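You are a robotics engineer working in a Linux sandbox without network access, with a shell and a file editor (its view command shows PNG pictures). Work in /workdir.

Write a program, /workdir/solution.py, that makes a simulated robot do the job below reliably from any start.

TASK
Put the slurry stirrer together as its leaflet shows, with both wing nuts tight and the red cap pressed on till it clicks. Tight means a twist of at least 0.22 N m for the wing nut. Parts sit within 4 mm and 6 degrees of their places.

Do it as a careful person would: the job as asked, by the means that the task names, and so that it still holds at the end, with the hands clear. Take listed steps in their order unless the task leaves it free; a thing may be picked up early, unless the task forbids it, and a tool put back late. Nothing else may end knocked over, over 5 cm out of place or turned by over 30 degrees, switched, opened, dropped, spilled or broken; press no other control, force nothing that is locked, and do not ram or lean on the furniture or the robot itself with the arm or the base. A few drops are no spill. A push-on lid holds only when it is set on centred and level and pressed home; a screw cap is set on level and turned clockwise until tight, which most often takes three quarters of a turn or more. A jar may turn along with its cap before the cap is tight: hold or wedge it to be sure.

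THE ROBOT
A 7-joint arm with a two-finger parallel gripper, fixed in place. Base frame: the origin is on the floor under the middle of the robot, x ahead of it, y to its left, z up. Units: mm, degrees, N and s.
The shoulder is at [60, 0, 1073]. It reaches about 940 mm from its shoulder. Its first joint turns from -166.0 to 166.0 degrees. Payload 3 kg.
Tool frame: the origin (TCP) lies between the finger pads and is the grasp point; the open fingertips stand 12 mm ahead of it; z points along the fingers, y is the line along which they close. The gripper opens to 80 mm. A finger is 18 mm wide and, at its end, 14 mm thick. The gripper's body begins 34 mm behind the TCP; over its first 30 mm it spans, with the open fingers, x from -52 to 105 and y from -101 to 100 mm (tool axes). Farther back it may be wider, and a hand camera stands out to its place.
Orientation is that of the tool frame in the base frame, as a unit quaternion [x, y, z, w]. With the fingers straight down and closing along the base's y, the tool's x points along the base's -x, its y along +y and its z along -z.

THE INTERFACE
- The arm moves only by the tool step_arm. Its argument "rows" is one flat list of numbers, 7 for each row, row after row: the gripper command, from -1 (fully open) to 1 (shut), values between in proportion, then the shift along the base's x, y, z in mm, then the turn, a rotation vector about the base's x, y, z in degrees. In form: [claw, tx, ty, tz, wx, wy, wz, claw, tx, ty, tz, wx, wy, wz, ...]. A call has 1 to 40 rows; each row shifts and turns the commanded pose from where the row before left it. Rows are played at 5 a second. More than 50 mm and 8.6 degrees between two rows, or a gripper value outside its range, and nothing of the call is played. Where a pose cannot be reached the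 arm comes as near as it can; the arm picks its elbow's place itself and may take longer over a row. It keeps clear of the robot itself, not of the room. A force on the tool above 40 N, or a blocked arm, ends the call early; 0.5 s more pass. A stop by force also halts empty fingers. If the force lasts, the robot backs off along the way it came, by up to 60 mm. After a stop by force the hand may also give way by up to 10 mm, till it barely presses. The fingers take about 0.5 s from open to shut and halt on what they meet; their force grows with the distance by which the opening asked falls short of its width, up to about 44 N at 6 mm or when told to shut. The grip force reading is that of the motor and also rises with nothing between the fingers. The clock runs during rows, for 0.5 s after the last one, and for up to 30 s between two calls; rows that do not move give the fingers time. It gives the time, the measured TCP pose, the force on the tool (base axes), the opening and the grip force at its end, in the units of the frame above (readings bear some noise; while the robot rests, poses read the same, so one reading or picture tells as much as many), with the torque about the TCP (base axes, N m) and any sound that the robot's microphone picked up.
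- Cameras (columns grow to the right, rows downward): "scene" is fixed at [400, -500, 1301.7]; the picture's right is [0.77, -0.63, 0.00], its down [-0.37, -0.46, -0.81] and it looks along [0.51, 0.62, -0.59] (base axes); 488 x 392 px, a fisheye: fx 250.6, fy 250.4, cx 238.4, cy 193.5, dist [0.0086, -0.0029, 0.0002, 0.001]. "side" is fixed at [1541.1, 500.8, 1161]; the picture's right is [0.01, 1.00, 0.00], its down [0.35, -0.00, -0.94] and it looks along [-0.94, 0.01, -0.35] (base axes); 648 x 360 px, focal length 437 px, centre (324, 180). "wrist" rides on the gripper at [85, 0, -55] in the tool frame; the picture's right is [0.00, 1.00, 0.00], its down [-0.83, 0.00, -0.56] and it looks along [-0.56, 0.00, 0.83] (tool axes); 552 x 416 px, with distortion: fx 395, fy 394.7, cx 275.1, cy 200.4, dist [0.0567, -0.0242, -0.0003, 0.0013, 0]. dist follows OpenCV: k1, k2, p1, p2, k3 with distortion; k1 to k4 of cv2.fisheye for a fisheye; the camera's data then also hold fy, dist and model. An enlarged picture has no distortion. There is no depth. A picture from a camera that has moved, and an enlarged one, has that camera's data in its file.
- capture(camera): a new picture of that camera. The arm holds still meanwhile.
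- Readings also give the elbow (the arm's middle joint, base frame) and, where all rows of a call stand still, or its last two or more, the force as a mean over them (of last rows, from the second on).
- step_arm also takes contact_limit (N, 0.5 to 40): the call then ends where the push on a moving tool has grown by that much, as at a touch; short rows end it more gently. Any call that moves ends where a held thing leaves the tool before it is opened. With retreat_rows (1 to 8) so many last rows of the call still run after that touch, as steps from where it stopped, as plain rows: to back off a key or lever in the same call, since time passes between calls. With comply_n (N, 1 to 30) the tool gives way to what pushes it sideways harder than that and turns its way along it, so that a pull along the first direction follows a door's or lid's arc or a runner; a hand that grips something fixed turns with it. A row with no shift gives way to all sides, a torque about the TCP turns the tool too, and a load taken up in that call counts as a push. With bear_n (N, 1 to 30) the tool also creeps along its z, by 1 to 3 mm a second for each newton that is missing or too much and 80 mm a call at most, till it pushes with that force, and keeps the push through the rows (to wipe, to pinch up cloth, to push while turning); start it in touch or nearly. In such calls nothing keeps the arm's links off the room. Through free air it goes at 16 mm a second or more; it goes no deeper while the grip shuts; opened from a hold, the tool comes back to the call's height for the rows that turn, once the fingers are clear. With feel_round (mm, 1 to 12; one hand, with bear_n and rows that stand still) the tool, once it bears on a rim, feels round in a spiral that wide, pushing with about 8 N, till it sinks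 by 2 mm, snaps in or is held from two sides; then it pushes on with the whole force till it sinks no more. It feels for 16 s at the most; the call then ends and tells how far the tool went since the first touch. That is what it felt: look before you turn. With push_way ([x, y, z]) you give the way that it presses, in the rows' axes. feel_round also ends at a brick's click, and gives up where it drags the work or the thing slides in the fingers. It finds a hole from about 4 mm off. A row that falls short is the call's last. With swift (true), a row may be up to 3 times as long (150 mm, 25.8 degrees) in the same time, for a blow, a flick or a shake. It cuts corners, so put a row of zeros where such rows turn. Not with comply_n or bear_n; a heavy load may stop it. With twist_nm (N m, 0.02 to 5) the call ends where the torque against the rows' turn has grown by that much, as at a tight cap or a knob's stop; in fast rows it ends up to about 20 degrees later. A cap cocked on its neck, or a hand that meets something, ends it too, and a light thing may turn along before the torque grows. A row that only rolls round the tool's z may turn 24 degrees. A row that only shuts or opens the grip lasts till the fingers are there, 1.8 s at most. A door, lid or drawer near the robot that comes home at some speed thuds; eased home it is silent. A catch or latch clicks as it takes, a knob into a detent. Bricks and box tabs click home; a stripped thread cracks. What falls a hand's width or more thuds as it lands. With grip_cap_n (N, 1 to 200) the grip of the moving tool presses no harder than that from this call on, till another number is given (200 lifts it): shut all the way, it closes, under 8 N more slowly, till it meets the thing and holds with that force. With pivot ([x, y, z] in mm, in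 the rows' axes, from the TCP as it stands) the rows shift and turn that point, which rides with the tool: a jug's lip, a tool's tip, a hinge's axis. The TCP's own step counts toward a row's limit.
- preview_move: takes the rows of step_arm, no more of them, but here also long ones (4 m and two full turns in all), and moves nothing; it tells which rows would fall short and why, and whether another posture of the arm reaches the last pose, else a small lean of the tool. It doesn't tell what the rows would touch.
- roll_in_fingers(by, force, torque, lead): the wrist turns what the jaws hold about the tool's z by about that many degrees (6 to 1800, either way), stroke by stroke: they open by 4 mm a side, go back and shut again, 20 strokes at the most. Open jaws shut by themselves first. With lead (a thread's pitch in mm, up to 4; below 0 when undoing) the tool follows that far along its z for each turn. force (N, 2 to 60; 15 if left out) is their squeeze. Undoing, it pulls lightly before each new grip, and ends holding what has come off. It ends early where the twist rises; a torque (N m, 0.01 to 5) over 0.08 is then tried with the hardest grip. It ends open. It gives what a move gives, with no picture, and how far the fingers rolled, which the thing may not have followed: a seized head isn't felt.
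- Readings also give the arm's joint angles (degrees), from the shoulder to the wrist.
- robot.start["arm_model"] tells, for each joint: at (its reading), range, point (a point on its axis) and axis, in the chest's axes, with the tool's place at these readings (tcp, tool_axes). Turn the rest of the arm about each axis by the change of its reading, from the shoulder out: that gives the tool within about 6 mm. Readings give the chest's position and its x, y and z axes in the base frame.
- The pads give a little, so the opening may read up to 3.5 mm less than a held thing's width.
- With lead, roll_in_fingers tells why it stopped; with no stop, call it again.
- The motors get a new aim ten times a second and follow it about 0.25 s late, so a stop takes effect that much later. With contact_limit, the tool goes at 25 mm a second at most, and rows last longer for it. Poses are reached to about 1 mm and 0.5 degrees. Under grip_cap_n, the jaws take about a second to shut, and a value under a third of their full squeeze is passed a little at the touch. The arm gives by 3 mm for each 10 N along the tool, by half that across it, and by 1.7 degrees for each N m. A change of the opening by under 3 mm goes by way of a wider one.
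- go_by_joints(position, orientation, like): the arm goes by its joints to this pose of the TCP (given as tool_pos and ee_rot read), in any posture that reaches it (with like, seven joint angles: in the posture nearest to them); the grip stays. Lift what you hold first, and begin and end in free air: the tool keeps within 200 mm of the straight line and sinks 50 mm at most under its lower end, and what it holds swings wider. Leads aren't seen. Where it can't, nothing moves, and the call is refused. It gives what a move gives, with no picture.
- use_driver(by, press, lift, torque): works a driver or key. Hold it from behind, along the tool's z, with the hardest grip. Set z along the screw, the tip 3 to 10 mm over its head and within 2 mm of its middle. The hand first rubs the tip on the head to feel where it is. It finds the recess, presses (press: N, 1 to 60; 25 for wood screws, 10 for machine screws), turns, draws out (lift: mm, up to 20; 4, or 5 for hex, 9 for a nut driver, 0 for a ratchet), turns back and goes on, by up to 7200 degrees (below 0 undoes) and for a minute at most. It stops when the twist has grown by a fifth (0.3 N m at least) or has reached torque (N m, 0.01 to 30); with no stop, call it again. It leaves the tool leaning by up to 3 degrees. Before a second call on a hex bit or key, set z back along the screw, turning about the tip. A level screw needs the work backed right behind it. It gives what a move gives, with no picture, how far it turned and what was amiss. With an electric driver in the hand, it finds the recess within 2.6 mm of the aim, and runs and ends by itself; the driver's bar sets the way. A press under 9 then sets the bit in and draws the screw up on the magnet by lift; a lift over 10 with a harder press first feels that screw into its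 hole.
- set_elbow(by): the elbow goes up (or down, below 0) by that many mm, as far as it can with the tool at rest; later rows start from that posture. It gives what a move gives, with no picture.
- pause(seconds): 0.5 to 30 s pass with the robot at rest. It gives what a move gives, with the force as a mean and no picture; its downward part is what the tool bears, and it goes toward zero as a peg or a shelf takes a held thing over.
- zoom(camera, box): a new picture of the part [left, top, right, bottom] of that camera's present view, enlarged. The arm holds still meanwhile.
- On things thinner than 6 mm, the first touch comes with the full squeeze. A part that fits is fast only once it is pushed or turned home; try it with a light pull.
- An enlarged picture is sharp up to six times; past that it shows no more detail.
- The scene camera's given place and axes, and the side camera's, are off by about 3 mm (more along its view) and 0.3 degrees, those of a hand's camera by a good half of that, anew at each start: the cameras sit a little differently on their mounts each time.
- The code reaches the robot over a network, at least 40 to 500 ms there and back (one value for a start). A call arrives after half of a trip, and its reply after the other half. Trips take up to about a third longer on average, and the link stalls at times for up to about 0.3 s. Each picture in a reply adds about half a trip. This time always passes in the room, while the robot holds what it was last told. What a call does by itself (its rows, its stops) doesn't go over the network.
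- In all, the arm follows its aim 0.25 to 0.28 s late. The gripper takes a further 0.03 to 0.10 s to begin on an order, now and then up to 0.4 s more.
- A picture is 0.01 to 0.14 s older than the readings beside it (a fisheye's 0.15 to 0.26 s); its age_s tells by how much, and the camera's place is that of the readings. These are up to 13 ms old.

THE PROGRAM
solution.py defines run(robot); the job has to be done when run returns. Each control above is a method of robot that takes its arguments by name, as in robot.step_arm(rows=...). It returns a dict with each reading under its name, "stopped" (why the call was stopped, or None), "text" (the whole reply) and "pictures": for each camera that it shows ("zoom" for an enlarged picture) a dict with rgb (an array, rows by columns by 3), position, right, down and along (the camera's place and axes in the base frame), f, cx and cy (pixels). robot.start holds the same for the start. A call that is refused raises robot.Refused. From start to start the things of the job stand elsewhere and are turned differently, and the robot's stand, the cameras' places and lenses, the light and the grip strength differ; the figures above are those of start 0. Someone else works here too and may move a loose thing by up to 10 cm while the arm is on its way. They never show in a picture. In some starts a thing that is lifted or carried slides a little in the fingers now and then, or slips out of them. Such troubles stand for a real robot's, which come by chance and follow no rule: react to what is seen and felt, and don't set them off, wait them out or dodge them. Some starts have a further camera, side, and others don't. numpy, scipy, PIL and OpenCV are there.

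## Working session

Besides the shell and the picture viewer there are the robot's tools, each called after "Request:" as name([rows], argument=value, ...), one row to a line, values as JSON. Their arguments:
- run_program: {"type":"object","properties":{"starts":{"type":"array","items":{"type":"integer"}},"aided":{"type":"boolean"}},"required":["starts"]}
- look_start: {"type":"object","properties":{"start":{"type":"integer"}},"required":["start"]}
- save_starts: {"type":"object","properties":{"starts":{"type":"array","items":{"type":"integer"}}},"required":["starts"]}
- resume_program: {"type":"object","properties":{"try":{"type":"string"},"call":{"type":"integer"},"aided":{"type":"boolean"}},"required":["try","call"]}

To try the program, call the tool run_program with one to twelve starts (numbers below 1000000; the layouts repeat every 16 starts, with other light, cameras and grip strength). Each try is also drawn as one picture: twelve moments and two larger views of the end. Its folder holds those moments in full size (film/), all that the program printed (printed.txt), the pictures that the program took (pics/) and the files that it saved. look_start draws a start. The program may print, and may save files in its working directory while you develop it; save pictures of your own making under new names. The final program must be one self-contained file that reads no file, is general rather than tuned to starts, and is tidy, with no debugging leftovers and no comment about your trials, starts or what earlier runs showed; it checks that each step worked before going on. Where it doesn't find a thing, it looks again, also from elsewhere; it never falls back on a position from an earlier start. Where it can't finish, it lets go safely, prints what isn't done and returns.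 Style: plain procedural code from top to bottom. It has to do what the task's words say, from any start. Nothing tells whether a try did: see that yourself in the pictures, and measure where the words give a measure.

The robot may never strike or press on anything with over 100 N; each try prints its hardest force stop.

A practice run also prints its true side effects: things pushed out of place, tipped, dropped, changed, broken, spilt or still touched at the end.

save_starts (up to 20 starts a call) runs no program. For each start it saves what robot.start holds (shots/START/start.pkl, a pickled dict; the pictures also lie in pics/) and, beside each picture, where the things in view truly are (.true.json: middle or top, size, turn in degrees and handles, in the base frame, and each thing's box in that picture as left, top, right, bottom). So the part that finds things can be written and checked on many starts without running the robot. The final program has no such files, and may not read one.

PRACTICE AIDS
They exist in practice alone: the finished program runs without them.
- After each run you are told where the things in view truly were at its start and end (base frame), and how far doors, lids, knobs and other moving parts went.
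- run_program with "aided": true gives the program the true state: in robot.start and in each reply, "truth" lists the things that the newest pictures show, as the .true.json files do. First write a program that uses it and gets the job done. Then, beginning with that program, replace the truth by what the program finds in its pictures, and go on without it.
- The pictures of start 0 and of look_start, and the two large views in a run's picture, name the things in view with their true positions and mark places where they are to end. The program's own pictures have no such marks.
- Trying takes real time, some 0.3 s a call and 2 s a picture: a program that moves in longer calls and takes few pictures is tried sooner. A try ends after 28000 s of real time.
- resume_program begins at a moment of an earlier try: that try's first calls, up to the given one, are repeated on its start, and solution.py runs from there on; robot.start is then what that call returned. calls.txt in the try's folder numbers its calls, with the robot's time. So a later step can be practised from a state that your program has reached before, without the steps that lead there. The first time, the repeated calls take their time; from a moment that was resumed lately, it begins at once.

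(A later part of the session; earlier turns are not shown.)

```bash
cd /workdir; cat dev/p1_geom.py dev/p2_kit.py dev/p3_fit.py
```

```text
import contextlib
import functools
import itertools

import cv2
import numpy as np
from scipy.spatial import cKDTree
from scipy.spatial.transform import Rotation

STATE = {}
STILL, NEUTRAL = np.zeros(6), np.ones(3)
UP = np.array([0.0, 0.0, 1.0])
SHOULDER = np.array([60.0, 0.0, 1073.0])


class Trouble(Exception):
    """A step went wrong and has to be begun again."""


# ---------------------------------------------------------------- frames (4 x 4 matrices, mm and degrees)


def shift(x=0.0, y=0.0, z=0.0):
    frame = np.eye(4)
    frame[:3, 3] = x, y, z
    return frame


def turn(x=0.0, y=0.0, z=0.0):
    """The turn by a rotation vector."""
    frame = np.eye(4)
    frame[:3, :3] = cv2.Rodrigues(np.radians([x, y, z]))[0]
    return frame


def nudge(six):
    return shift(*six[:3]) @ turn(*six[3:6])


def inv(frame):
    back = np.eye(4)
    back[:3, :3] = frame[:3, :3].T
    back[:3, 3] = -frame[:3, 3] @ frame[:3, :3]
    return back


def apply(frame, points):
    return np.asarray(points, float) @ frame[:3, :3].T + frame[:3, 3]


def unit(vectors):
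    return vectors / (np.linalg.norm(vectors, axis=-1, keepdims=True) + 1e-12)


def rotvec(frame):
    return Rotation.from_matrix(frame[:3, :3]).as_rotvec(degrees=True)


def angle(a, b):
    return float(np.degrees(np.arccos(np.clip(unit(np.asarray(a, float)) @ unit(np.asarray(b, float)), -1, 1))))


def swing(a, b):
    """The shortest turn that takes direction a to direction b."""
    return turn(*unit(np.cross(a, b) + [1e-9, 0, 0]) * angle(a, b))


def bearing(vector):
    return float(np.degrees(np.arctan2(vector[1], vector[0])))


def wrap(degrees, period=360):
    return (degrees + period / 2) % period - period / 2


# ---------------------------------------------------------------- shapes: a solid is a stack of closed rings of points


def lathe(profile, x=0.0, sides=32):
    """A round solid about a vertical axis at x; the profile lists (radius, height), going up on the outside."""
    a = np.arange(sides) * 2 * np.pi / sides
    return np.array([np.c_[x + r * np.cos(a), r * np.sin(a), np.full(sides, z)] for r, z in profile])


def prism(corners, low, high):
    """An upright prism over a convex outline, given counter-clockwise."""
    rim = np.array(corners, float)
    middle = np.tile(rim.mean(0), (len(rim), 1))
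    return np.array([np.c_[ring, np.full(len(rim), z)] for ring, z in
                     ((middle, low), (rim, low), (rim, high), (middle, high))])


def block(x0, x1, y0, y1, z0, z1):
    return prism([(x0, y0), (x1, y0), (x1, y1), (x0, y1)], z0, z1)


def fin(corners, thickness, heading):
    """An upright plate whose outline is given as (radius, height)."""
    return apply(turn(z=heading) @ turn(x=90), prism(corners, -thickness / 2, thickness / 2))


def surface(solids, spacing):
    """Points all over the solids, no more than spacing apart."""
    def between_rows(a, b):
        return np.linspace(a, b, 2 + int(np.linalg.norm(b - a, axis=-1).max() / spacing))
    points = [between_rows(ring, np.roll(ring, -1, 0)).reshape(-1, 3)
              for rings in solids for low, high in zip(rings, rings[1:]) for ring in between_rows(low, high)]
    points = np.concatenate(points)
    return points[np.sort(np.unique(np.round(points / (0.6 * spacing)), axis=0, return_index=True)[1])]


def build(solids, spacing=2):
    """A shape: the solids' surface points and faces, and their edges with the normals of the faces on either side."""
    faces, edges = [], []
    for rings in solids:
        after = np.roll(rings, -1, 1)
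        normals = unit(np.cross(after[1:] - rings[:-1], rings[1:] - after[:-1]))
        faces.append(np.stack([rings[:-1], after[:-1], after[1:], rings[1:], normals], 2).reshape(-1, 5, 3))
        padded = np.concatenate([-normals[:1], normals, -normals[-1:]])
        edges.append(np.stack([rings, after, padded[:-1], padded[1:]], 2).reshape(-1, 4, 3))
        edges.append(np.stack([rings[:-1], rings[1:], np.roll(normals, 1, 1), normals], 2).reshape(-1, 4, 3))
    faces, edges = np.concatenate(faces), np.concatenate(edges)
    bend = (edges[:, 2] * edges[:, 3]).sum(1)
    real = (bend < 0.99999) & (np.linalg.norm(edges[:, 0] - edges[:, 1], axis=1) > 1e-6)
    return {'solids': solids, 'points': surface(solids, spacing), 'faces': faces, 'edges': edges[real],
            'crease': bend[real] < 0.9}


# ---------------------------------------------------------------- the kit; each part's origin is under its axis

POST_X, PLATE_TOP, POST_TOP, STUD_TOP = 102.0, 10.1, 97.0, 120.0

STAND = build([block(-120, 120, -72, 72, 0, PLATE_TOP),
               lathe([(67.4, PLATE_TOP), (67.4, 16.7), (61, 16.7), (61, PLATE_TOP)], sides=48)]
              + [lathe([(9, PLATE_TOP), (9, POST_TOP), (3.9, POST_TOP), (3.9, 117), (3, STUD_TOP), (0, STUD_TOP)], x)
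                 for x in (-POST_X, POST_X)])
BOWL = build([lathe([(0, 0), (56, 0), (77.3, 72.3), (74.7, 72.6), (53.5, 3.5), (0, 3.5)], sides=48),
              lathe([(3.8, 3.5), (3.8, 55), (1.6, 58), (0, 58)], sides=16)])
PADDLE = build([lathe([(0, 0), (9.5, 0), (9.5, 60), (6, 66), (6, 98.5), (0, 98.5)]),
                block(-3.8, 3.8, -3.8, 3.8, 98.5, 114.8), lathe([(3, 114.8), (3, 121), (1.8, 123), (0, 123)], sides=20)]
               + [fin([(8, 0), (45.8, 0), (52.8, 28.2), (40, 36), (8, 36)], 3.9, a) for a in (0, 90, 180, 270)])
BAR = build([block(-120, 120, -19, 19, 0, 14)]
            + [lathe([(r, 14), (r - 1, 13)], x, 24) for x, r in ((-POST_X, 5), (0, 7.6), (POST_X, 5))])
NUT = build([lathe([(4.4, 0), (9, 0), (9, 13), (4.4, 13), (4.4, 0)])]
            + [fin([(7, 2.3), (16, 6), (21, 15.6), (21, 23), (17.2, 25.6), (11, 24.1), (7.4, 12)], 4.9, a)
               for a in (0, 180)])
CRANK = build([block(-10.9, 10.9, -10.9, 10.9, 0, 15.5), block(10.9, 64, -8, 8, 0, 5.6),
               lathe([(6.6, 5.6), (9.5, 33.3), (8.5, 42.6), (4.7, 46), (0, 46)], 55),
               apply(turn(z=45), lathe([(7, 15.5), (5.8, 14.5)], sides=4))])
CAP = build([lathe([(0, 9), (3.2, 9), (3.2, 0), (11, 0), (11, 15), (7, 18), (0, 18)])])

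ANY = range(0, 360, 15)


def level(*headings):
    return [turn(z=heading)[:3, 0] for heading in headings]


# colour: hue and its leeway, least and most saturation; share: how much of the part has it, at the least
# thinnest: the narrowest patch of that colour that counts
# rests: which of the part's directions may point up as it lies about, and after how many degrees it looks the same
# holds: the middle of the contact, how far ahead of the TCP that is, the lines along which the jaws may close,
#        the width there, how far the jaws may be askew, and what speaks against this hold
# seat: the part it goes on, the tip that guides it (in that part's frame), how far its base ends below that tip,
#       and its headings there
KIT = {
    'stand': dict(model=STAND, colour=(150, 30, 0.3, 1), share=0.2, thinnest=8, rests=[(UP, 180)]),
    'bowl': dict(model=BOWL, colour=(241, 18, 0.45, 1), share=0.5, thinnest=9, rests=[(UP, 1)],
                 holds=[((0, 0, 52), 0, level(*ANY[:12]), 7.6, 0, 0)],
                 seat=('stand', (0, 0, 16.7), 4.9, ANY)),
    'paddle': dict(model=PADDLE, colour=(328, 22, 0.4, 1), share=0.25, thinnest=2,
                   rests=[(UP, 90), ((1, 1, -0.52), 360)],
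                   holds=[((0, 0, 91), 3, level(*ANY[:12]), 12, 0, 0), ((0, 0, 50), 0, level(*ANY[:12]), 19, 0, 20)],
                   seat=('bowl', (0, 0, 58), 54.5, (0, 90, 180, 270))),
    'bar': dict(model=BAR, colour=(23, 11, 0.3, 0.68), share=0.45, thinnest=9,
                rests=[(UP, 180), ((0, 0.35, 1), 360), ((0, 1, 0), 180)],
                holds=[((x, 0, 7), 7, level(90), 38, 10, abs(x) / 4) for x in (0, -35, 35, -70, 70, -90, 90)]
                + [((x, 0, 7), 7, [UP], 14, 10, 40) for x in (-60, 60)],
                seat=('stand', (0, 0, 138.5), 41.5, (0, 180))),
    'first nut': dict(model=NUT, colour=(44, 22, 0.5, 1), share=0.15, thinnest=2,
                      rests=[(UP, 180), ((0.3, 1, 0), 360), ((-0.3, 1, 0), 360)],
                      holds=[((0, 0, 19), 2, level(0), 42, 20, 0), ((0, 0, 13), 2, level(0), 42, 20, 12),
                             ((0, 0, 19), 2, level(-15, 15), 42, 0, 20), ((0, 0, 11.5), 2, [UP], 23, 0, 40),
                             ((0, 0, 6.5), 17, [UP], 13, 0, 40)]
                      + [((x, 0, 19), 7, level(90), 5, 20, 35) for x in (-17, 17)]
                      + [((0, 0, 8), 7, level(90 + a), 18, 20, 8 + abs(a) / 2) for a in range(-45, 46, 15)],
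                      seat=('stand', (-POST_X, 0, STUD_TOP), 2, ANY)),
    'crank': dict(model=CRANK, colour=(0, 180, 0, 0.22), share=0.3, thinnest=5,
                  rests=[(UP, 360), ((0, 1, 0), 360), ((0, -1, 0), 360)],
                  holds=[((0, 0, 8), 6, level(90), 21.8, 10, 0), ((0, 0, 12), 8, level(0), 21.8, 0, 15),
                         ((55, 0, 33), 3, level(*ANY[:12]), 19, 0, 40)],
                  seat=('paddle', (0, 0, 123), 24.5, (0,))),
    'cap': dict(model=CAP, colour=(0, 8, 0.42, 1), share=0.4, thinnest=5, rests=[(UP, 1), (-UP, 1), ((0, 1, 0), 360)],
                holds=[((0, 0, 9), 7, level(*ANY[:12]), 22, 10, 0)],
                seat=('paddle', (0, 0, 123), 7.5, ANY)),
}
KIT['second nut'] = dict(KIT['first nut'], seat=('stand', (POST_X, 0, STUD_TOP), 2, ANY))
ORDER = ('bowl', 'paddle', 'bar', 'first nut', 'second nut', 'crank', 'cap')

# ---------------------------------------------------------------- fitting shapes to the edges in pictures


def make_view(picture, tool, jaws):
    """A picture made ready for fitting; tool is the pose of the hand that took it."""
    rgb = cv2.GaussianBlur(picture['rgb'].astype(np.float32), (0, 0), 0.9)
    tone = np.log(rgb + 0.25 * rgb.mean() + 3)
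    slopes = [cv2.Sobel(tone, cv2.CV_32F, *order, scale=0.125) for order in ((1, 0), (0, 1))]
    return {'rgb': rgb, 'slopes': slopes, 'tool': tool, 'jaws': jaws, 'f': picture['f'],
            'centre': np.array([picture['cx'], picture['cy']]) - 0.5, 'size': np.array(rgb.shape[1::-1])}


def camera_of(view):
    return view['tool'] @ STATE['mount']


def pixels(view, points):
    """Where points given in the camera's frame show in the picture."""
    return view['centre'] + view['f'] * points[..., :2] / np.maximum(points[..., 2:], 5.0)


def sample(image, places):
    places = places.astype(np.float32)
    return cv2.remap(image, places[..., 0], places[..., 1], cv2.INTER_LINEAR, borderMode=cv2.BORDER_REPLICATE)


def hidden(points, eye, model):
    """Which of the points a shape hides from the eye (all in the shape's frame)."""
    corners, normals = model['faces'][:, :4] - eye, model['faces'][:, 4]
    depth = (corners[:, 0] * normals).sum(1)
    corners, normals, depth = corners[depth < 0], normals[depth < 0], depth[depth < 0]
    rays = points - eye
    behind = rays @ normals.T < depth - 0.15
    for k in range(4):
        behind &= rays @ np.cross(corners[:, k], corners[:, (k + 1) % 4]).T <= 1e-6
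    return behind.any(1)


def visible_edges(model, pose, view, spacing, screens=()):
    """Points along the edges that the view shows of a shape, and the edges' normals in the picture.

    pose is the shape's frame as the camera has it; screens are (shape, pose) that may stand in the way.
    """
    eye = inv(pose)[:3, 3]
    edges = model['edges']
    facing = np.einsum('nij,nj->ni', edges[:, 2:], eye - edges[:, 0]) > 0
    edges = edges[(facing[:, 0] != facing[:, 1]) | (model['crease'] & facing[:, 0])]
    ends = pixels(view, apply(pose, edges[:, :2]))
    run = ends[:, 1] - ends[:, 0]
    length = np.minimum(np.linalg.norm(run, axis=1), 3000) + 1e-9
    total = np.cumsum(length)
    marks = np.arange(spacing / 2, total[-1], spacing)
    which = np.searchsorted(total, marks)
    share = ((total[which] - marks) / length[which])[:, None]
    points = edges[which, 0] * share + edges[which, 1] * (1 - share)
    normals = unit(run[which])[:, ::-1] * [1, -1]
    seen = apply(pose, points)
    places = pixels(view, seen)
    keep = (seen[:, 2] > 20) & (places > 4).all(1) & (places < view['size'] - 5).all(1)
    for shape, frame in [(model, pose), *screens]:
        back = inv(frame)
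        keep[keep] = ~hidden(apply(back, seen[keep]), back[:3, 3], shape)
    return points[keep], normals[keep]


def edge_strength(view, places, normals):
    """From 0 to 1: how clear an edge with the given normal the picture has at each place."""
    dx, dy = (sample(slope, places) for slope in view['slopes'])
    nx, ny = normals[:, 0, None, None], normals[:, 1, None, None]
    across, along = np.linalg.norm(dx * nx + dy * ny, axis=-1), np.linalg.norm(dy * nx - dx * ny, axis=-1)
    excess = np.maximum(across - 1.5 * along, 0)
    return excess / (excess + 0.035)


def nearest_edges(view, places, normals, reach):
    """For each place, the offset along its normal to the likeliest edge in the picture, and that edge's strength."""
    steps = np.arange(-np.ceil(reach) - 1, np.ceil(reach) + 2)
    strength = edge_strength(view, places[:, None] + steps[None, :, None] * normals[:, None], normals)
    before, here, after = strength[:, :-2], strength[:, 1:-1], strength[:, 2:]
    merit = np.where((here >= before) & (here > after), here, 0) * np.exp(-(steps[1:-1] / reach) ** 2)
    best = (np.arange(len(places)), merit.argmax(1))
    fine = 0.5 * (after[best] - before[best]) / np.maximum(2 * here[best] - before[best] - after[best], 1e-6)
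    return steps[1:-1][best[1]] + np.clip(fine, -0.5, 0.5), np.where(merit[best] > 0, here[best], 0)


def fit(model, views, placed, spread, reaches, screens=lambda view: (), spacing=5):
    """Adjusts parameters so that a shape's edges fall on those in the views.

    placed(parameters, view) gives the shape's frame as that view's camera has it, and spread tells how far each
    parameter may be from zero. Gives the parameters and the share of the shape's edges that were found.
    """
    spread = np.array(spread, float)
    values = np.zeros(len(spread))
    score = 0.0
    for reach in reaches:
        slopes, misses, weights = [], [], []
        for view in views:
            pose = placed(values, view)
            points, normals = visible_edges(model, pose, view, spacing, screens(view))
            if len(points) < 5:
                continue
            places = pixels(view, apply(pose, points))
            miss, weight = nearest_edges(view, places, normals, reach)
            moved = [pixels(view, apply(placed(values + step, view), points)) for step in 1e-3 * np.eye(len(spread))]
            slopes.append(((np.array(moved) - places) * normals).sum(-1).T * 1e3)
            misses.append(miss)
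            weights.append(weight)
        if not slopes:
            return values, 0.0
        slopes, misses, weights = np.concatenate(slopes), np.concatenate(misses), np.concatenate(weights)
        change = np.zeros(len(spread))
        for tolerance in (0.6 * reach, 0.35 * reach, 0.25 * reach):
            trust = 0.2 * weights ** 2 / (1 + ((misses - slopes @ change) / tolerance) ** 2) / max(tolerance, 0.7) ** 2
            change = np.linalg.solve((slopes.T * trust) @ slopes + np.diag(spread ** -2),
                                     slopes.T @ (trust * misses) - values * spread ** -2)
        values = values + change
        score = float(np.mean(weights * np.exp(-((misses - slopes @ change) / 1.5) ** 2)))
    return values, score



def screens_of(view, but=()):
    """The shapes that may hide things in a view, with their frames as its camera has them."""
    poses = dict(STATE['poses'])
    if STATE['held']:
        poses[STATE['held']] = view['tool'] @ STATE['grip']
    shapes = [(KIT[name]['model'], pose) for name, pose in poses.items() if name not in but]
    shapes.append((fingers(round(view['jaws'])), view['tool']))
    return [(shape, inv(camera_of(view)) @ pose) for shape, pose in shapes]


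def refine(model, pose, views, spread, but, axes=np.eye(4), reaches=(20, 14, 10, 7, 5, 4, 3, 2)):
    """Fits a shape near a pose, shifting and turning it along the given axes; gives the pose and the fit's score."""
    middle = axes.copy()
    middle[:3, 3] = apply(pose, model['points'].mean(0))
    local = inv(middle) @ pose
    values, score = fit(model, views, lambda six, view: inv(camera_of(view)) @ middle @ nudge(six) @ local,
                        spread, reaches, lambda view: screens_of(view, but))
    return middle @ nudge(values) @ local, score
```

```bash
cd /workdir; cat dev/p4_arm.py dev/p5_find.py
```

```text
# ---------------------------------------------------------------- the hand's shape, and the room it needs

DOWN, EMPTY = turn(y=180), 1.5
MOUNT = shift(85, 0, -55) @ turn(y=-34.2) @ turn(z=90)
PALM = np.concatenate([surface([block(-20, 20, -101, 101, -60, -34), block(-26, 26, -101, 101, -100, -60),
                                block(-53, -22, -17, 17, -86, -47),
                                fin([(26, -102), (90, -88), (110, -71), (96, -50), (72, -65), (26, -88)], 28, 0)], 5),
                       surface([lathe([(0, -270), (55, -270), (55, -100), (0, -100)], sides=24)], 12)])
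KNUCKLE = surface([lathe([(0, -65), (45, -48), (65, 0), (45, 48), (0, 65)], sides=16)], 15)
CELL, CELLS, MARGINS = 2.0, 1200, (2, 5, 9, 15, 25, 45)


@functools.cache
def fingers(width):
    solids = [block(-9, 9, 0, 14, -6, 12), fin([(7, -6), (12, -34), (27, -34), (27, -22), (16, -6)], 22, 90)]
    solids = [apply(shift(y=width / 2), solid) for solid in solids]
    return build(solids + [apply(turn(z=180), solid) for solid in solids], 4)


def knuckle(tool):
    """Where the arm's sixth joint is for a pose of the hand."""
    axis = tool[:3, 2]
    wrist = tool[:3, 3] - 207 * axis
    reach = wrist - SHOULDER
    return wrist - 88 * unit(reach - axis * (reach @ axis))


def body(tool):
    return np.concatenate([apply(tool, PALM), KNUCKLE + knuckle(tool)])


def cells(points):
    return tuple(np.clip(points[:, :2] / CELL + CELLS / 2, 0, CELLS - 1).astype(int).T)


def middles(indices):
    """The points on the board's level in the middle of the given cells."""
    return np.insert((np.add(indices, 0.5) - CELLS / 2) * CELL, 2, STATE['floor'], axis=-1)


def relief(points, margins=MARGINS):
    """Height maps over the given points, grown by each of the margins."""
    heights = np.zeros((CELLS, CELLS), np.float32)
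    np.maximum.at(heights, cells(points), points[:, 2])
    discs = [cv2.getStructuringElement(cv2.MORPH_ELLIPSE, (2 * round(m / CELL) + 1,) * 2) for m in margins]
    return {margin: cv2.dilate(heights, disc) + margin for margin, disc in zip(margins, discs)}


def clearance(points, maps):
    """The widest margin by which all the points stay over a relief; 0 if they touch it."""
    where = cells(points)
    return max((margin for margin, heights in maps.items() if (points[:, 2] > heights[where]).all()), default=0)


def obstacles(without=None, offset=0):
    """The relief of all that stands on the table."""
    known = [apply(pose, KIT[name]['model']['points']) for name, pose in STATE['poses'].items() if name != without]
    return relief(np.concatenate([STATE['clutter'] + offset, *known]))


def roll(tool):
    """How far the last joint is from the middle of its range."""
    return attitude(tool)[2] - bearing(tool[:3, 3] - SHOULDER) - 45


def attitude(tool):
    """The hand's lean (about x and y) and its heading, counted so that the last joint needn't pass its stop."""
    lean = unit(np.array([tool[1, 2], -tool[0, 2], 0])) * angle(-UP, tool[:3, 2])
    middle = bearing(tool[:3, 3] - SHOULDER) + 45 + STATE['overrun']
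    return np.array([lean[0], lean[1], middle + wrap(bearing(-(turn(*-lean) @ tool)[:3, 0]) - middle)])


def strain(tool):
    """From 0 for an easy pose to 1 and more at the ends of the arm's reach."""
    stretch = np.linalg.norm(knuckle(tool) - SHOULDER)
    return max(0, (stretch - 660) / 58, (300 - stretch) / 70, (abs(roll(tool)) - 110) / 72) ** 2


# ---------------------------------------------------------------- moving and looking


def note(reply):
    """Keeps a reply's readings. The hand's pose is corrected by what the camera's pose last told of it."""
    reading = shift(*reply['tool_pos'])
    reading[:3, :3] = Rotation.from_quat(reply['ee_rot']).as_matrix()
    tool = turn(*STATE['bias'][3:]) @ reading
    tool[:3, 3] = reading[:3, 3] + STATE['bias'][:3]
    STATE.update(reply=reply, tool=tool, overrun=0, heard=STATE['heard'] + reply['text'].partition('heard')[2])
    if abs(roll(tool)) > 160:
        STATE['overrun'] = 25 * np.sign(-45 - reply['joint angles'][6])
    return reply


def difference(goal, pose):
    return np.r_[goal[:3, 3] - pose[:3, 3], rotvec(goal @ inv(pose))]


def play(steps, **limits):
    """Plays steps (shift and turn) with the present grip; gives the last reply."""
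    for first in range(0, len(steps), 40):
        rows = [float(number) for step in steps[first:first + 40] for number in (STATE['claw'], *step)]
        reply = note(STATE['robot'].step_arm(rows=rows, **limits))
        if reply['stopped'] or 'heard' in reply['text']: print('   >', reply['stopped'], '|', reply['text'].partition('heard')[2][:60].split('\n')[0], reply['ft_force'], reply['grip_width'])  # DEV
        if STATE['held'] and reply['grip_width'] < EMPTY:
            STATE['held'] = None
            raise Trouble('it slipped out of the fingers')
        if reply['stopped']:
            break
    return STATE['reply']


def between(start, goal, stride=45, sweep=8):
    """Poses from start to goal, at most stride mm and sweep degrees apart."""
    first, change = attitude(start), attitude(goal) - attitude(start)
    way = goal[:3, 3] - start[:3, 3]
    count = 1 + int(max(np.linalg.norm(way) / stride, (np.linalg.norm(change[:2]) + abs(change[2])) / sweep))
    return [shift(*(start[:3, 3] + way * s)) @ turn(*(first + change * s)[:2]) @ turn(z=first[2] + change[2] * s) @ DOWN
            for s in np.linspace(0, 1, count + 1)]


def steps_through(poses, stride=45, sweep=8):
    path = [pose for start, goal in zip(poses, poses[1:]) for pose in between(start, goal, stride, sweep)[1:]]
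    return [difference(after, before) for before, after in zip(poses[:1] + path, path)]


def move(*goals):
    """Goes through free air by way of the given poses."""
    if play(steps_through([STATE['tool'], *goals]) + [STILL])['stopped']:
        raise Trouble('a move was cut short: ' + STATE['reply']['stopped'])


def settle(goal, within=0.4):
    """Comes to a pose as exactly as the arm can."""
    for _ in range(4):
        if np.abs(difference(goal, STATE['tool'])).max() < within:
            break
        move(goal)


def feel_to(goal, limit=5):
    """Goes straight to a pose, or until something is touched; gives how far over that pose the hand then is."""
    play(steps_through([STATE['tool'], goal], stride=4), contact_limit=limit)
    return STATE['tool'][2, 3] - goal[2, 3]


def unwind():
    """Brings the shoulder joint back in line with the hand, high over the table, if it has drifted round."""
    joints, azimuth = STATE['reply']['joint angles'], bearing(apply(STATE['tool'], -207 * UP) - SHOULDER)
    if abs(joints[0] - azimuth) > 55:
        move(shift(z=max(0, STATE['floor'] + 340 - STATE['tool'][2, 3])) @ STATE['tool'])
        with contextlib.suppress(STATE['robot'].Refused):
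            note(STATE['robot'].go_by_joints(position=STATE['reply']['tool_pos'], orientation=STATE['reply']['ee_rot'],
                                             like=[azimuth, 10, 0, joints[3], 0, joints[5], -45 - roll(STATE['tool'])]))
        print('unwound', joints, STATE['reply']['joint angles'])  # DEV


def travel(goal):
    """Goes up, across and down to a pose, no higher than what stands in the way calls for."""
    unwind()
    start, maps = STATE['tool'], obstacles()
    load = [fingers(round(STATE['reply']['grip_width']))['points']]
    if STATE['held']:
        load.append(apply(STATE['grip'], KIT[STATE['held']]['model']['points'][::3]))
    for height in max(start[2, 3], goal[2, 3]) + np.arange(0, 400, 15):
        ends = [shift(z=height - pose[2, 3]) @ pose for pose in (start, goal)]
        swept = (np.concatenate([body(pose), apply(pose, np.concatenate(load))]) for pose in between(*ends, stride=15))
        if all(points[:, 2].min() > STATE['floor'] + 40 and clearance(points, maps) >= 15 for points in swept):
            break
    if goal[2, 3] > STATE['floor'] + 250:
        move(*ends, goal)
    else:
        move(*ends)
        if all(feel_to(goal, 8) > 5 for _ in range(2)):
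            raise Trouble('something was in the way')


def in_reach(*goals):
    """Whether the arm can go down to each of the poses in turn."""
    route = [STATE['tool']] + [shift(z=rise) @ goal for goal in goals for rise in (120, 0, 120)]
    rows = [float(number) for step in steps_through(route[:-1], 150, 30) for number in (STATE['claw'], *step)]
    with contextlib.suppress(STATE['robot'].Refused):
        text = STATE['robot'].preview_move(rows=rows)['text']
        if 'short' in text: print('   preview', [attitude(goal).round() for goal in goals], len(rows) // 7, text[:150])  # DEV
        return 'short' not in text
    print('   preview refused')  # DEV
    return False


def jaws(width=None):
    """Opens the jaws to a width, or shuts them."""
    STATE['claw'] = 1.0 if width is None else 1 - min(width, 80) / 40
    return play([STILL])['grip_width']


def look(points=None, margin=10):
    """A view from the hand's camera, enlarged round the given points if there are any."""
    lens = STATE['robot'].start['pictures']['wrist']
    size = np.array(lens['rgb'].shape[1::-1])
    low, high = np.zeros(2), size
    if points is not None:
        seen = apply(inv(STATE['tool'] @ STATE['mount']), points)
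        places = np.clip(seen[:, :2] / np.maximum(seen[:, 2:], 10) * lens['f'] + [lens['cx'], lens['cy']], 0, size)
        span = np.ptp(places, axis=0) + 2 * margin * lens['f'] / max(seen[:, 2].mean(), 30)
        half = size / 2 * np.clip((span / size).max(), 1 / 6, 1)
        middle = np.clip((places.min(0) + places.max(0)) / 2, half, size - half)
        low, high = middle - half, middle + half
    picture = STATE['robot'].zoom(camera='wrist', box=[round(edge) for edge in (*low, *high)])['pictures']['zoom']
    camera = shift(*picture['position'])
    camera[:3, :3] = Rotation.from_matrix(np.c_[picture['right'], picture['down'], picture['along']]).as_matrix()
    STATE['bias'] += difference(camera @ inv(MOUNT), STATE['tool'])
    width = note(STATE['reply'])['grip_width']
    return make_view(picture, STATE['tool'], width)


def screened(target, camera, maps):
    """Whether something in the relief stands between the camera and a target."""
    ray = camera[:3, 3] - target
    return clearance(target + np.arange(30, np.linalg.norm(ray), 3)[:, None] * unit(ray), maps) < 5


def go_and_face(target, distance, sight=-UP, lowest=0, other=None):
    """Takes the camera to where it faces the target from that distance, as nearly along sight as reach and room allow.

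    The hand stays over lowest, and the line of sight differs clearly from other. Tells whether there is such a pose.
    """
    maps, now, options = obstacles(), attitude(STATE['tool']), []
    for heading in range(0, 360, 15):
        for pitch in (50, 34, 22, 10, 0, -12, -22):
            tool = turn(z=heading) @ DOWN @ turn(y=pitch)
            camera = tool @ MOUNT
            tool = shift(*(target - camera[:3, 2] * distance - camera[:3, 3])) @ tool
            cost = angle(camera[:3, 2], sight) + 50 * strain(tool) + 0.05 * abs(attitude(tool)[2] - now[2])
            if strain(tool) < 0.8 and abs(roll(tool)) < 150 and (other is None or angle(camera[:3, 2], other) > 20):
                options.append((cost + 0.2 * abs(pitch) + 25 * screened(target, tool @ MOUNT, maps), tool))
    for _, tool in sorted(options, key=lambda option: option[0]):
        points = np.concatenate([body(tool), apply(tool, fingers(80)['points'])])
        if points[:, 2].min() > lowest and clearance(points, maps) >= 25:
            travel(tool)
            if STATE['claw'] > -1 and not STATE['held']:
                jaws(80)
            return True
    return False


# ---------------------------------------------------------------- finding things

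TABLE_GUESS, HEADROOM = 750, 290
PLYWOOD, BOARD, WORKTOP = np.array([1.16, 1.06, 0.78]), (42, 10, 0.15, 0.55), (28, 32, 0.2, 1)


def covered(view, shapes):
    """Where the shapes show in a view."""
    mask = np.zeros(view['rgb'].shape[:2], np.uint8)
    for shape, frame in shapes:
        for face in pixels(view, apply(frame, shape['faces'][:, :4])):
            cv2.fillConvexPoly(mask, face.astype(np.int32), 1)
    return cv2.dilate(mask, np.ones((7, 7))) > 0


def coloured(view, middle, leeway, least, most):
    """Where a view has a hue near the given one, and a saturation from least to most."""
    hue, saturation, value = cv2.split(cv2.cvtColor(np.float32(view['rgb'] * STATE['gains'] / 255), cv2.COLOR_RGB2HSV))
    bright = value > (0.1 if least else 0.25)
    return (abs(wrap(hue - middle)) <= leeway) & (saturation >= least) & (saturation <= most) & bright


def on_level(view, places, height):
    """The points at a height that show at the given places of a view."""
    camera = camera_of(view)
    rays = np.insert((places - view['centre']) / view['f'], 2, 1, axis=-1) @ camera[:3, :3].T
    return camera[:3, 3] + rays * (height - camera[2, 3]) / np.minimum(rays[..., 2:], -0.05)


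def radius_of(model):
    return np.linalg.norm(np.ptp(model['points'], axis=0)) / 2


def likely_spots(name, views):
    """The spots of the table where the views show a patch of a part's colour and size, the likeliest first."""
    found = []
    for view in views:
        scale = view['f'] / (camera_of(view)[2, 3] - STATE['floor'])
        thinnest = np.ones((max(round(KIT[name]['thinnest'] * scale), 1),) * 2)
        mask = np.float32(coloured(view, *KIT[name]['colour']) & ~covered(view, screens_of(view)))
        mask = cv2.morphologyEx(mask, cv2.MORPH_OPEN, thinnest)
        size = radius_of(KIT[name]['model']) * scale
        merit = cv2.GaussianBlur(mask, (0, 0), 0.4 * size) - 1.5 * cv2.GaussianBlur(mask, (0, 0), size)
        merit *= cv2.GaussianBlur(np.float32(coloured(view, *WORKTOP)), (0, 0), 1.2 * size) ** 2
        for row, column in np.argwhere((merit > 0.003) & (merit == cv2.dilate(merit, np.ones((int(size),) * 2)))):
            found.append((merit[row, column], on_level(view, np.array([column, row]), STATE['floor'] + 10)))
    spots = []
    for _, spot in sorted(found, key=lambda item: -item[0]):
        if all(np.linalg.norm(spot - other) > 0.8 * radius_of(KIT[name]['model']) for other in spots):
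            spots.append(spot)
    return spots


def laid(model, up):
    """The pose in which a shape rests on the level z = 0, its middle over the origin, with up pointing upward."""
    points = apply(swing(up, UP), model['points'])
    return shift(*-(points.min(0) + points.max(0))[:2] / 2, -points[:, 2].min()) @ swing(up, UP)


def slide_to_match(name, model, starts, view):
    """Slides each pose over the picture to where its edges and colour fit best; gives the poses, the best first."""
    camera, grid = camera_of(view), np.dstack(np.meshgrid(*(np.arange(count) for count in view['size'])))
    maps = [edge_strength(view, grid, turn(z=heading)[None, :2, 0]) for heading in np.arange(0, 180, 22.5)]
    maps = [cv2.dilate(strength, np.ones((7, 7))) for strength in maps] + [coloured(view, *KIT[name]['colour'])]
    maps = np.pad([cv2.blur(np.float32(layer), (7, 7))[::4, ::4] for layer in maps], ((0, 0), (35, 35), (35, 35)))
    windows = np.lib.stride_tricks.sliding_window_view(maps, (71, 71), (1, 2))
    inside, found = model['points'][::len(model['points']) // 100 + 1], []
    for pose in starts:
        points, normals = visible_edges(model, inv(camera) @ pose, view, 10)
        if len(points) > 10:
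            places = np.clip(pixels(view, apply(inv(camera) @ pose, np.r_[points, inside])), 0, view['size'] - 3)
            columns, rows = (places / 4 + 0.5).astype(int).T
            bins = np.round(np.degrees(np.arctan2(normals[:, 1], normals[:, 0])) / 22.5).astype(int) % 8
            scores = windows[np.r_[bins, [8] * len(inside)], rows, columns]
            scores = scores[:len(points)].mean(0) + 0.3 * scores[len(points):].mean(0)
            slide = 4 * (np.array(np.unravel_index(scores.argmax(), scores.shape))[::-1] - 35)
            middle = apply(inv(camera) @ pose, points.mean(0))
            found.append((scores.max(), shift(*camera[:3, :2] @ slide * middle[2] / view['f']) @ pose))
    return [pose for _, pose in sorted(found, key=lambda item: -item[0])]


def colour_share(name, pose, view):
    shown = covered(view, [(KIT[name]['model'], inv(camera_of(view)) @ pose)])
    return coloured(view, *KIT[name]['colour'])[shown].mean() if shown.any() else 0.0


def first_guesses(name, model, spot, view):
    """The poses of a part near a spot that one view makes likely, the best first."""
    tries = []
    for up, period in KIT[name]['rests']:
        headings = range(0, period, 6 if radius_of(model) < 100 else 3)
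        starts = [shift(*spot[:2], STATE['floor'] - 3) @ turn(z=heading) @ laid(model, up) for heading in headings]
        tries += [refine(model, pose, [view], (8, 8, 40 if name == 'stand' else 5, 10, 10, 10), [name])
                  for pose in slide_to_match(name, model, starts, view)[:3]]
    return [pose for pose, score in sorted(tries, key=lambda item: -item[1])
            if score > 0.25 and colour_share(name, pose, view) > KIT[name]['share']][:4]


def best_fit(name, model, poses, views):
    """The pose that fits several views best, searched from the given ones by raising and tipping; and its score."""
    best, merit = None, -1
    for _ in range(4):
        tries = [refine(model, pose, views, (8, 8, 40 if name == 'stand' else 10, 10, 10, 10), [name]) for pose in poses]
        pose, score = max(tries, key=lambda item: item[1] + 0.02 * item[0][2, 2])
        if score < merit + 0.02:
            break
        best, merit = pose, score
        poses = [shift(*unit((camera_of(views[0]) - pose)[:3, 3]) * rise) @ pose for rise in (-10, -5, 5, 10)]
        poses += [pose @ turn(*way * 7) for way in level(0, 90, 180, 270)]
    return best, merit


def examine(name, model, spot):
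    """Looks at a spot from two sides; gives the pose of the part that lies there, or None."""
    lowest = STATE['floor'] + HEADROOM
    if not go_and_face(spot, 410, lowest=lowest):
        return None
    views = [look([spot], 1.3 * radius_of(model) + 20)]
    poses = first_guesses(name, model, spot, views[0])
    if not poses:
        return None
    points = apply(poses[0], model['points'])
    if go_and_face(points.mean(0), 420, lowest=lowest, other=camera_of(views[0])[:3, 2]):
        views.append(look(points, 15))
    pose, score = best_fit(name, model, poses, views)
    print(name, 'score', score, 'colour', colour_share(name, pose, views[0]))  # DEV
    return pose if score > 0.36 else None


def find(name, views):
    """Looks for a part where the views show its colour; tells whether it was found."""
    solids = KIT[name]['model']['solids']
    if name == 'stand':
        solids = solids + [apply(seat, solid) for part, seat in STATE['seats'].items()
                           for solid in KIT[part]['model']['solids']]
    model = build(solids)
    for spot in likely_spots(name, views)[:5]:
        pose = examine(name, model, spot)
        print('find', name, spot, pose is not None)  # DEV
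        if pose is not None:
            STATE['poses'][name] = pose
            return True
    return False


def edge_points(views):
    """Points over the table on whatever shows an edge or a pattern in three views, the known parts aside."""
    first, size = camera_of(views[0]), tuple(views[0]['size'])
    lens = np.c_[np.diag([views[0]['f']] * 2 + [1])[:, :2], [*views[0]['centre'], 1]]
    patterns = []
    for view in views:
        pattern = np.dstack([layer for slope in view['slopes'] for layer in (slope.mean(2), slope[..., 0] - slope[..., 2])])
        pattern[covered(view, screens_of(view))] = 0
        patterns.append(pattern / (np.linalg.norm(pattern, axis=2, keepdims=True) + 0.03))
    bulk = cv2.blur(np.abs(patterns[0]).sum(2), (7, 7)) + 1e-6
    nearness, costs = np.linspace(1 / 900, 1 / 180, 130), []
    for near in nearness:
        misfit = 0
        for view, pattern in zip(views[1:], patterns[1:]):
            offset = inv(camera_of(view)) @ first
            mapping = lens @ (offset[:3, :3] + np.outer(offset[:3, 3], UP * near)) @ np.linalg.inv(lens)
            moved = cv2.warpPerspective(pattern, mapping, size, flags=cv2.INTER_LINEAR | cv2.WARP_INVERSE_MAP)
            misfit = misfit + cv2.absdiff(moved, patterns[0])
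        costs.append(cv2.blur(cv2.transform(misfit, np.ones((1, 4))), (7, 7)) / (2 * bulk))
    costs = np.array(costs)
    best = np.clip(costs.argmin(0), 1, len(nearness) - 2)
    before, here, after = (np.take_along_axis(costs, best[None] + k, 0)[0] for k in (-1, 0, 1))
    rival = np.where(abs(np.arange(len(nearness))[:, None, None] - best) > 4, costs, 9).min(0)
    fine = best + np.clip(0.5 * (before - after) / np.maximum(before + after - 2 * here, 1e-6), -0.5, 0.5)
    rows, columns = np.nonzero((here < 0.7) & (here < 0.8 * rival) & (bulk > 0.3))
    depth = 1 / np.interp(fine[rows, columns], np.arange(len(nearness)), nearness)
    points = apply(first, np.c_[columns, rows, np.ones(len(rows))] @ np.linalg.inv(lens).T * depth[:, None])
    contrast = np.linalg.norm(np.dstack(views[0]['slopes']), axis=2)
    sharp = (contrast > 0.7 * cv2.dilate(contrast, np.ones((7, 7))))[rows, columns]
    high = points[:, 2] > STATE['floor'] + 18
    gaps = cKDTree(points[high]).query(points[high & sharp], [25, 700], distance_upper_bound=40)[0]
    return points[high & sharp][(gaps < [6, 40]).all(1)]


def map_board(views):
    """Maps how far each cell of the table lies inside the plywood board's outline, taken a little wide."""
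    grid = middles(np.dstack(np.mgrid[:CELLS, :CELLS]))
    votes = np.zeros((CELLS, CELLS), np.float32)
    for view in views:
        vote = np.float32(np.where(coloured(view, *BOARD), 1, -1) * ~covered(view, screens_of(view)))
        votes += cv2.remap(vote, np.float32(pixels(view, apply(inv(camera_of(view)), grid))), None, cv2.INTER_NEAREST)
    plywood = cv2.morphologyEx(np.uint8(votes > 0), cv2.MORPH_OPEN, np.ones((7, 7)))
    patches = cv2.findContours(plywood, cv2.RETR_EXTERNAL, cv2.CHAIN_APPROX_SIMPLE)[0]
    if patches:
        middle, size, heading = cv2.minAreaRect(max(patches, key=cv2.contourArea))
        outline = cv2.boxPoints((middle, np.add(size, 4), heading)).round().astype(np.int32)
        STATE['board'] = CELL * cv2.distanceTransform(cv2.fillConvexPoly(0 * plywood, outline, 1), cv2.DIST_L2, 5)


def overview(target, sight=-UP):
    """Gives three wide views round a target, taken a hand's width apart."""
    if not go_and_face(target, 520, sight, STATE['floor'] + HEADROOM):
        return []
    station, views = STATE['tool'], [look()]
    for way in camera_of(views[0])[:3, :2].T:
        move(shift(*way * 55 * np.sign(way @ (SHOULDER - station[:3, 3]))) @ station)
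        views.append(look())
    return views


def find_stand():
    """Finds the stand in the present view, or else by looking round the robot; the parts on it go with it."""
    before = STATE['poses'].get('stand')
    for name in ['stand', *STATE['seats']]:
        STATE['poses'].pop(name, None)
    start = bearing(STATE['tool'][:3, 3] - SHOULDER)
    if not find('stand', [look()]):
        for change in (0, -35, 35, -70, 70, -105, 105):
            target = apply(turn(z=np.clip(start + change, -140, 140)), [650, 0, STATE['floor']])
            if go_and_face(target, 560, lowest=STATE['floor'] + HEADROOM) and find('stand', [look()]):
                break
        else:
            raise Trouble('the stand is nowhere to be seen')
    found = STATE['poses']['stand']
    away = found[:3, 3] - SHOULDER if before is None else before[:3, 1]
    put_stand(shift(*found[:3, 3]) @ turn(z=bearing(found[:3, 0] * np.sign(found[:3, 1] @ away))))


def put_stand(pose):
    STATE['floor'] = pose[2, 3]
    STATE['poses'].update({name: pose @ seat for name, seat in STATE['seats'].items()}, stand=pose)


def calibrate():
    """Measures how the camera sits on the hand, and its colour cast, from views of the stand from all sides."""
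    stand, views = STATE['poses']['stand'], []
    for heading, slant, distance in ((-80, 30, 300), (0, 52, 260), (80, 30, 300), (170, 20, 280), (30, 0, 230)):
        sight = apply(turn(z=bearing(stand[:3, 3] - SHOULDER) + heading) @ turn(y=-slant), -UP)
        if go_and_face(apply(stand, 50 * UP), distance, sight):
            views += [look(apply(stand, STAND['points']))]
            views += [look(apply(stand, [[x, 0, 90], [x, 0, STUD_TOP]]), 15) for x in (-POST_X, POST_X)]
    values, score = fit(STAND, views, lambda v, view: inv(view['tool'] @ MOUNT @ nudge(v[6:])) @ stand @ nudge(v),
                        (5, 5, 5, 0.01, 0.01, 3, 3, 3, 3, 0.3, 0.3, 0.3), (25, 18, 12, 8, 5, 4, 3, 2, 2), screens_of_hand)
    print('calibrated', values, score)  # DEV
    if score < 0.3:
        raise Trouble('the stand was not where it had been seen')
    STATE['mount'] = MOUNT @ nudge(values[6:])
    put_stand(stand @ nudge(values))


def screens_of_hand(view):
    return screens_of(view, ['stand'])


def balance(view):
    """Takes the colour cast from the plywood round the stand."""
    rim = apply(STATE['poses']['stand'], [[x, y, 0] for x in range(-120, 121, 8) for y in (-100, -90, 85)])
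    colour = np.median(sample(view['rgb'], pixels(view, apply(inv(camera_of(view)), rim))[None])[0], axis=0)
    STATE['gains'] = np.clip(PLYWOOD * colour.mean() / (colour + 1), 0.8, 1.25)


def survey(names):
    """Finds the named parts, looking from elsewhere for any that are missed, and maps what else stands about."""
    stand, triples = STATE['poses']['stand'], []
    for name in names:
        STATE['poses'].pop(name, None)
    for slant, places in (((0, 0, -1), ((-120, -80), (-390, -80), (130, -80), (380, -80))),
                          ((0, 0.5, -1), ((250, 60), (0, -220), (-250, 60))),
                          ((0, -0.3, -1), ((-330, -180), (0, 180), (380, -180)))):
        round_ = [overview(apply(stand, [x, y, 0]), stand[:3, :3] @ slant) for x, y in places]
        triples += [views for views in round_ if views]
        if triples and STATE['gains'] is NEUTRAL:
            balance(triples[0][0])
        names = [name for name in names if not find(name, sum(round_, []))]
        if not names:
            break
    map_board(sum(triples, []))
    STATE['clutter'] = np.concatenate([np.zeros((0, 3)), *map(edge_points, triples)])
```

```bash
cd /workdir; cat dev/p6_plan.py
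```

```text
# ---------------------------------------------------------------- choosing holds and places

SPARE, DOUBTS = 14, (0, 3, 6, 9, 12)


def burden(tool, width, maps):
    """What speaks against a pose of the hand with its jaws that far open: infinite if it cannot be had."""
    hand = body(tool)
    if strain(tool) > 0.97 or hand[:, 2].min() < STATE['floor'] + 3:
        return np.inf
    room, finger_room = clearance(hand, maps), clearance(apply(tool, fingers(round(width))['points']), maps)
    if not room or not finger_room:
        return np.inf
    return 120 / room + 30 / finger_room + 30 * strain(tool)


def pinches(name):
    """Holds of last resort, across a part's middle along any level line that the jaws can span."""
    points, found = KIT[name]['model']['points'], []
    for line in level(*ANY[:12]) @ STATE['poses'][name][:3, :3]:
        along = (points - points.mean(0)) @ line
        if np.ptp(along) < 55:
            found.append((points.mean(0) + line * (along.min() + along.max()) / 2, 6, [line], np.ptp(along), 0, 120))
    return found


def holds(name, maps):
    """The ways to take a part as it lies, the best first: (cost, the part's pose in the hand, width)."""
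    pose = STATE['poses'][name]
    points = apply(pose, KIT[name]['model']['points'])
    own, found = relief(points, (2,)), []
    for point, ahead, lines, width, askew, cost in KIT[name]['holds'] + pinches(name):
        tips = fingers(round(width + SPARE))['points']
        for line, side, lean in itertools.product(lines, (1, -1), np.arange(-180, 180, 7.5)):
            square = pose @ shift(*point) @ swing([0, 1, 0], side * line) @ turn(y=lean)
            if square[2, 2] > -0.6:
                continue
            slope = np.degrees(np.arcsin(square[2, 1]))
            for ease in {0} | ({min(askew, abs(slope)) * share for share in (0.5, 1)} if abs(slope) > 6 else {0}):
                axis = square[:3, :3].T @ unit(np.cross(UP, square[:3, 1]))
                tool = square @ turn(*axis * ease * np.sign(slope)) @ shift(z=-ahead)
                ends = apply(tool, tips)
                ground = np.where(STATE['board'][cells(ends)] > 0, STATE['floor'], points[:, 2].min())
                lift = max(0, (ground + 1.5 - ends[:, 2]).max())
                tool = shift(z=lift) @ tool
                if lift < 8 and clearance(apply(tool, np.concatenate([tips, PALM])), own):
                    again = sum(angle(tool[:3, 0], old[:3, 0]) + angle(tool[:3, 2], old[:3, 2]) < 25
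                                for old in STATE['failed'])
                    total = cost + burden(tool, width + SPARE, maps) + 0.3 * angle(tool[:3, 2], -UP) + 0.3 * ease
                    found.append((total + lift + 40 * again, inv(tool) @ pose, width))
    return sorted((hold for hold in found if hold[0] < np.inf), key=lambda hold: hold[0])


def seat_of(name, heading=0, base=None):
    """The pose in which a part is to be let go; base is the pose of the part that it goes on."""
    under, tip, depth, _ = KIT[name]['seat']
    base = STATE['poses'][under] if base is None else base
    return shift(*(apply(base, tip) - depth * UP)) @ turn(z=bearing(base[:3, 0]) + heading)


def best_seat(name, grip, width, maps):
    """The cost of putting a part on with this grip, and the best heading for it."""
    lean = angle(grip[:3, 2], -UP)
    options = [(np.inf, 0)]
    if lean < (9 if 'nut' in name else 26):
        for heading in KIT[name]['seat'][3]:
            tools = [seat_of(name, heading - a) @ inv(grip) for a in (range(0, 181, 45) if 'nut' in name else [0])]
            if 'nut' not in name or 75 < roll(tools[0]) <= 105:
                cost = max(burden(tool, width + SPARE, maps) for tool in tools)
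                options.append((cost + 0.3 * lean + 0.01 * abs(roll(tools[0])), heading))
    return min(options)


def free_spots(maps):
    """The spots on the board with the most room round them."""
    room = CELL * cv2.distanceTransform(np.uint8(maps[2] < STATE['floor']), cv2.DIST_L2, 5)
    room, spots = np.minimum(room, STATE['board'] + 25) * (STATE['board'] > 25), []
    while len(spots) < 8 and room.max() > 30:
        row, column = np.unravel_index(room.argmax(), room.shape)
        spots.append(middles([row, column]))
        cv2.circle(room, (int(column), int(row)), round(70 / CELL), 0, -1)
    return spots


def best_rest(name, grip, width, maps):
    """The cost of setting a part down with this grip, and the best pose for it.

    It is to end upright, or else on its side if it lay upside down, or else as it lay but with room round it.
    """
    model, tips, lay = KIT[name]['model'], fingers(round(width + SPARE))['points'], STATE['taken'][2, :3]
    axis = unit(inv(grip)[:3, 1] * [1, 1, 0])
    tilts = (0, 10, -10, 20, -20, 26, -26) + ((80, -80, 95, -95) if angle(lay, UP) > 125 else ())
    best, spots = (np.inf, None), free_spots(maps)
    for up in [turn(*axis * tilt)[2, :3] for tilt in tilts] + [lay]:
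        pose = laid(model, up)
        tool = pose @ inv(grip)
        if tool[2, 2] > -0.59 or apply(tool, tips)[:, 2].min() < -0.5:
            continue
        for spot, heading in itertools.product(spots, range(0, 360, 30)):
            goal = shift(*spot) @ turn(z=heading) @ pose
            points = apply(goal, model['points'][::9])
            cost = angle(up, UP) + 0.3 * angle(tool[:3, 2], -UP)
            if angle(up, UP) > 45:
                cost += 0.3 * angle(goal[:2, 2], (SHOULDER - spot)[:2])
            room = cost < best[0] and STATE['board'][cells(points)].min() > 8 and clearance(points, maps)
            if room:
                cost += 400 / room + burden(goal @ inv(grip), width + SPARE, maps)
                best = min(best, (cost, goal), key=lambda option: option[0])
    return best


def plans(name, maps):
    """Holds with which a part can be put on or else be set down better, the best first: (cost, grip, width, goal)."""
    options = []
    for cost, grip, width in holds(name, maps):
        onward, heading = best_seat(name, grip, width, maps)
        goal = seat_of(name, heading)
        if onward == np.inf and sum(option[0] < cost + 60 for option in options) < 4:
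            onward, goal = best_rest(name, grip, width, maps)
            onward += 30
        if onward < np.inf:
            options.append((cost + onward, grip, width, goal))
        if sum(option[0] < cost + 8 for option in options) > 8:
            break
    return sorted(options, key=lambda option: option[0])[:15]


def choose_hold(name):
    """The part's pose in the hand and its width there, for the best hold that the arm reaches.

    Edges are mapped a little too wide, so where room is short the nearest clutter is taken to be that much farther.
    """
    pose = STATE['poses'][name]
    STATE['taken'] = pose
    offsets = (STATE['clutter'] - pose[:3, 3]) * [1, 1, 0]
    away = unit(offsets[np.linalg.norm(offsets, axis=1) < 90].sum(0))
    options = []
    unwind()
    for doubt in DOUBTS:
        options += [(cost + 12 * doubt, *plan) for cost, *plan in plans(name, obstacles(name, doubt * away))]
        options.sort(key=lambda option: option[0])
        while options and (options[0][0] < 150 + 12 * doubt or doubt == DOUBTS[-1]):
            total = options[0][0]  # DEV
            _, grip, width, goal = options.pop(0)
            if in_reach(pose @ inv(grip), goal @ inv(grip)):
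                print(name, 'hold', width, inv(grip)[:3, 3].round(), 'cost', total, 'doubt', doubt, 'pick', attitude(pose @ inv(grip)).round(), 'place', attitude(goal @ inv(grip)).round(), 'at', apply(inv(STATE['poses']['stand']), goal[:3, 3]).round(), 'tilt', round(angle(goal[:3, 2], UP)))  # DEV
                STATE['goal'] = goal  # DEV
                return grip, width
    raise Trouble('there is no room to take hold of it')
```

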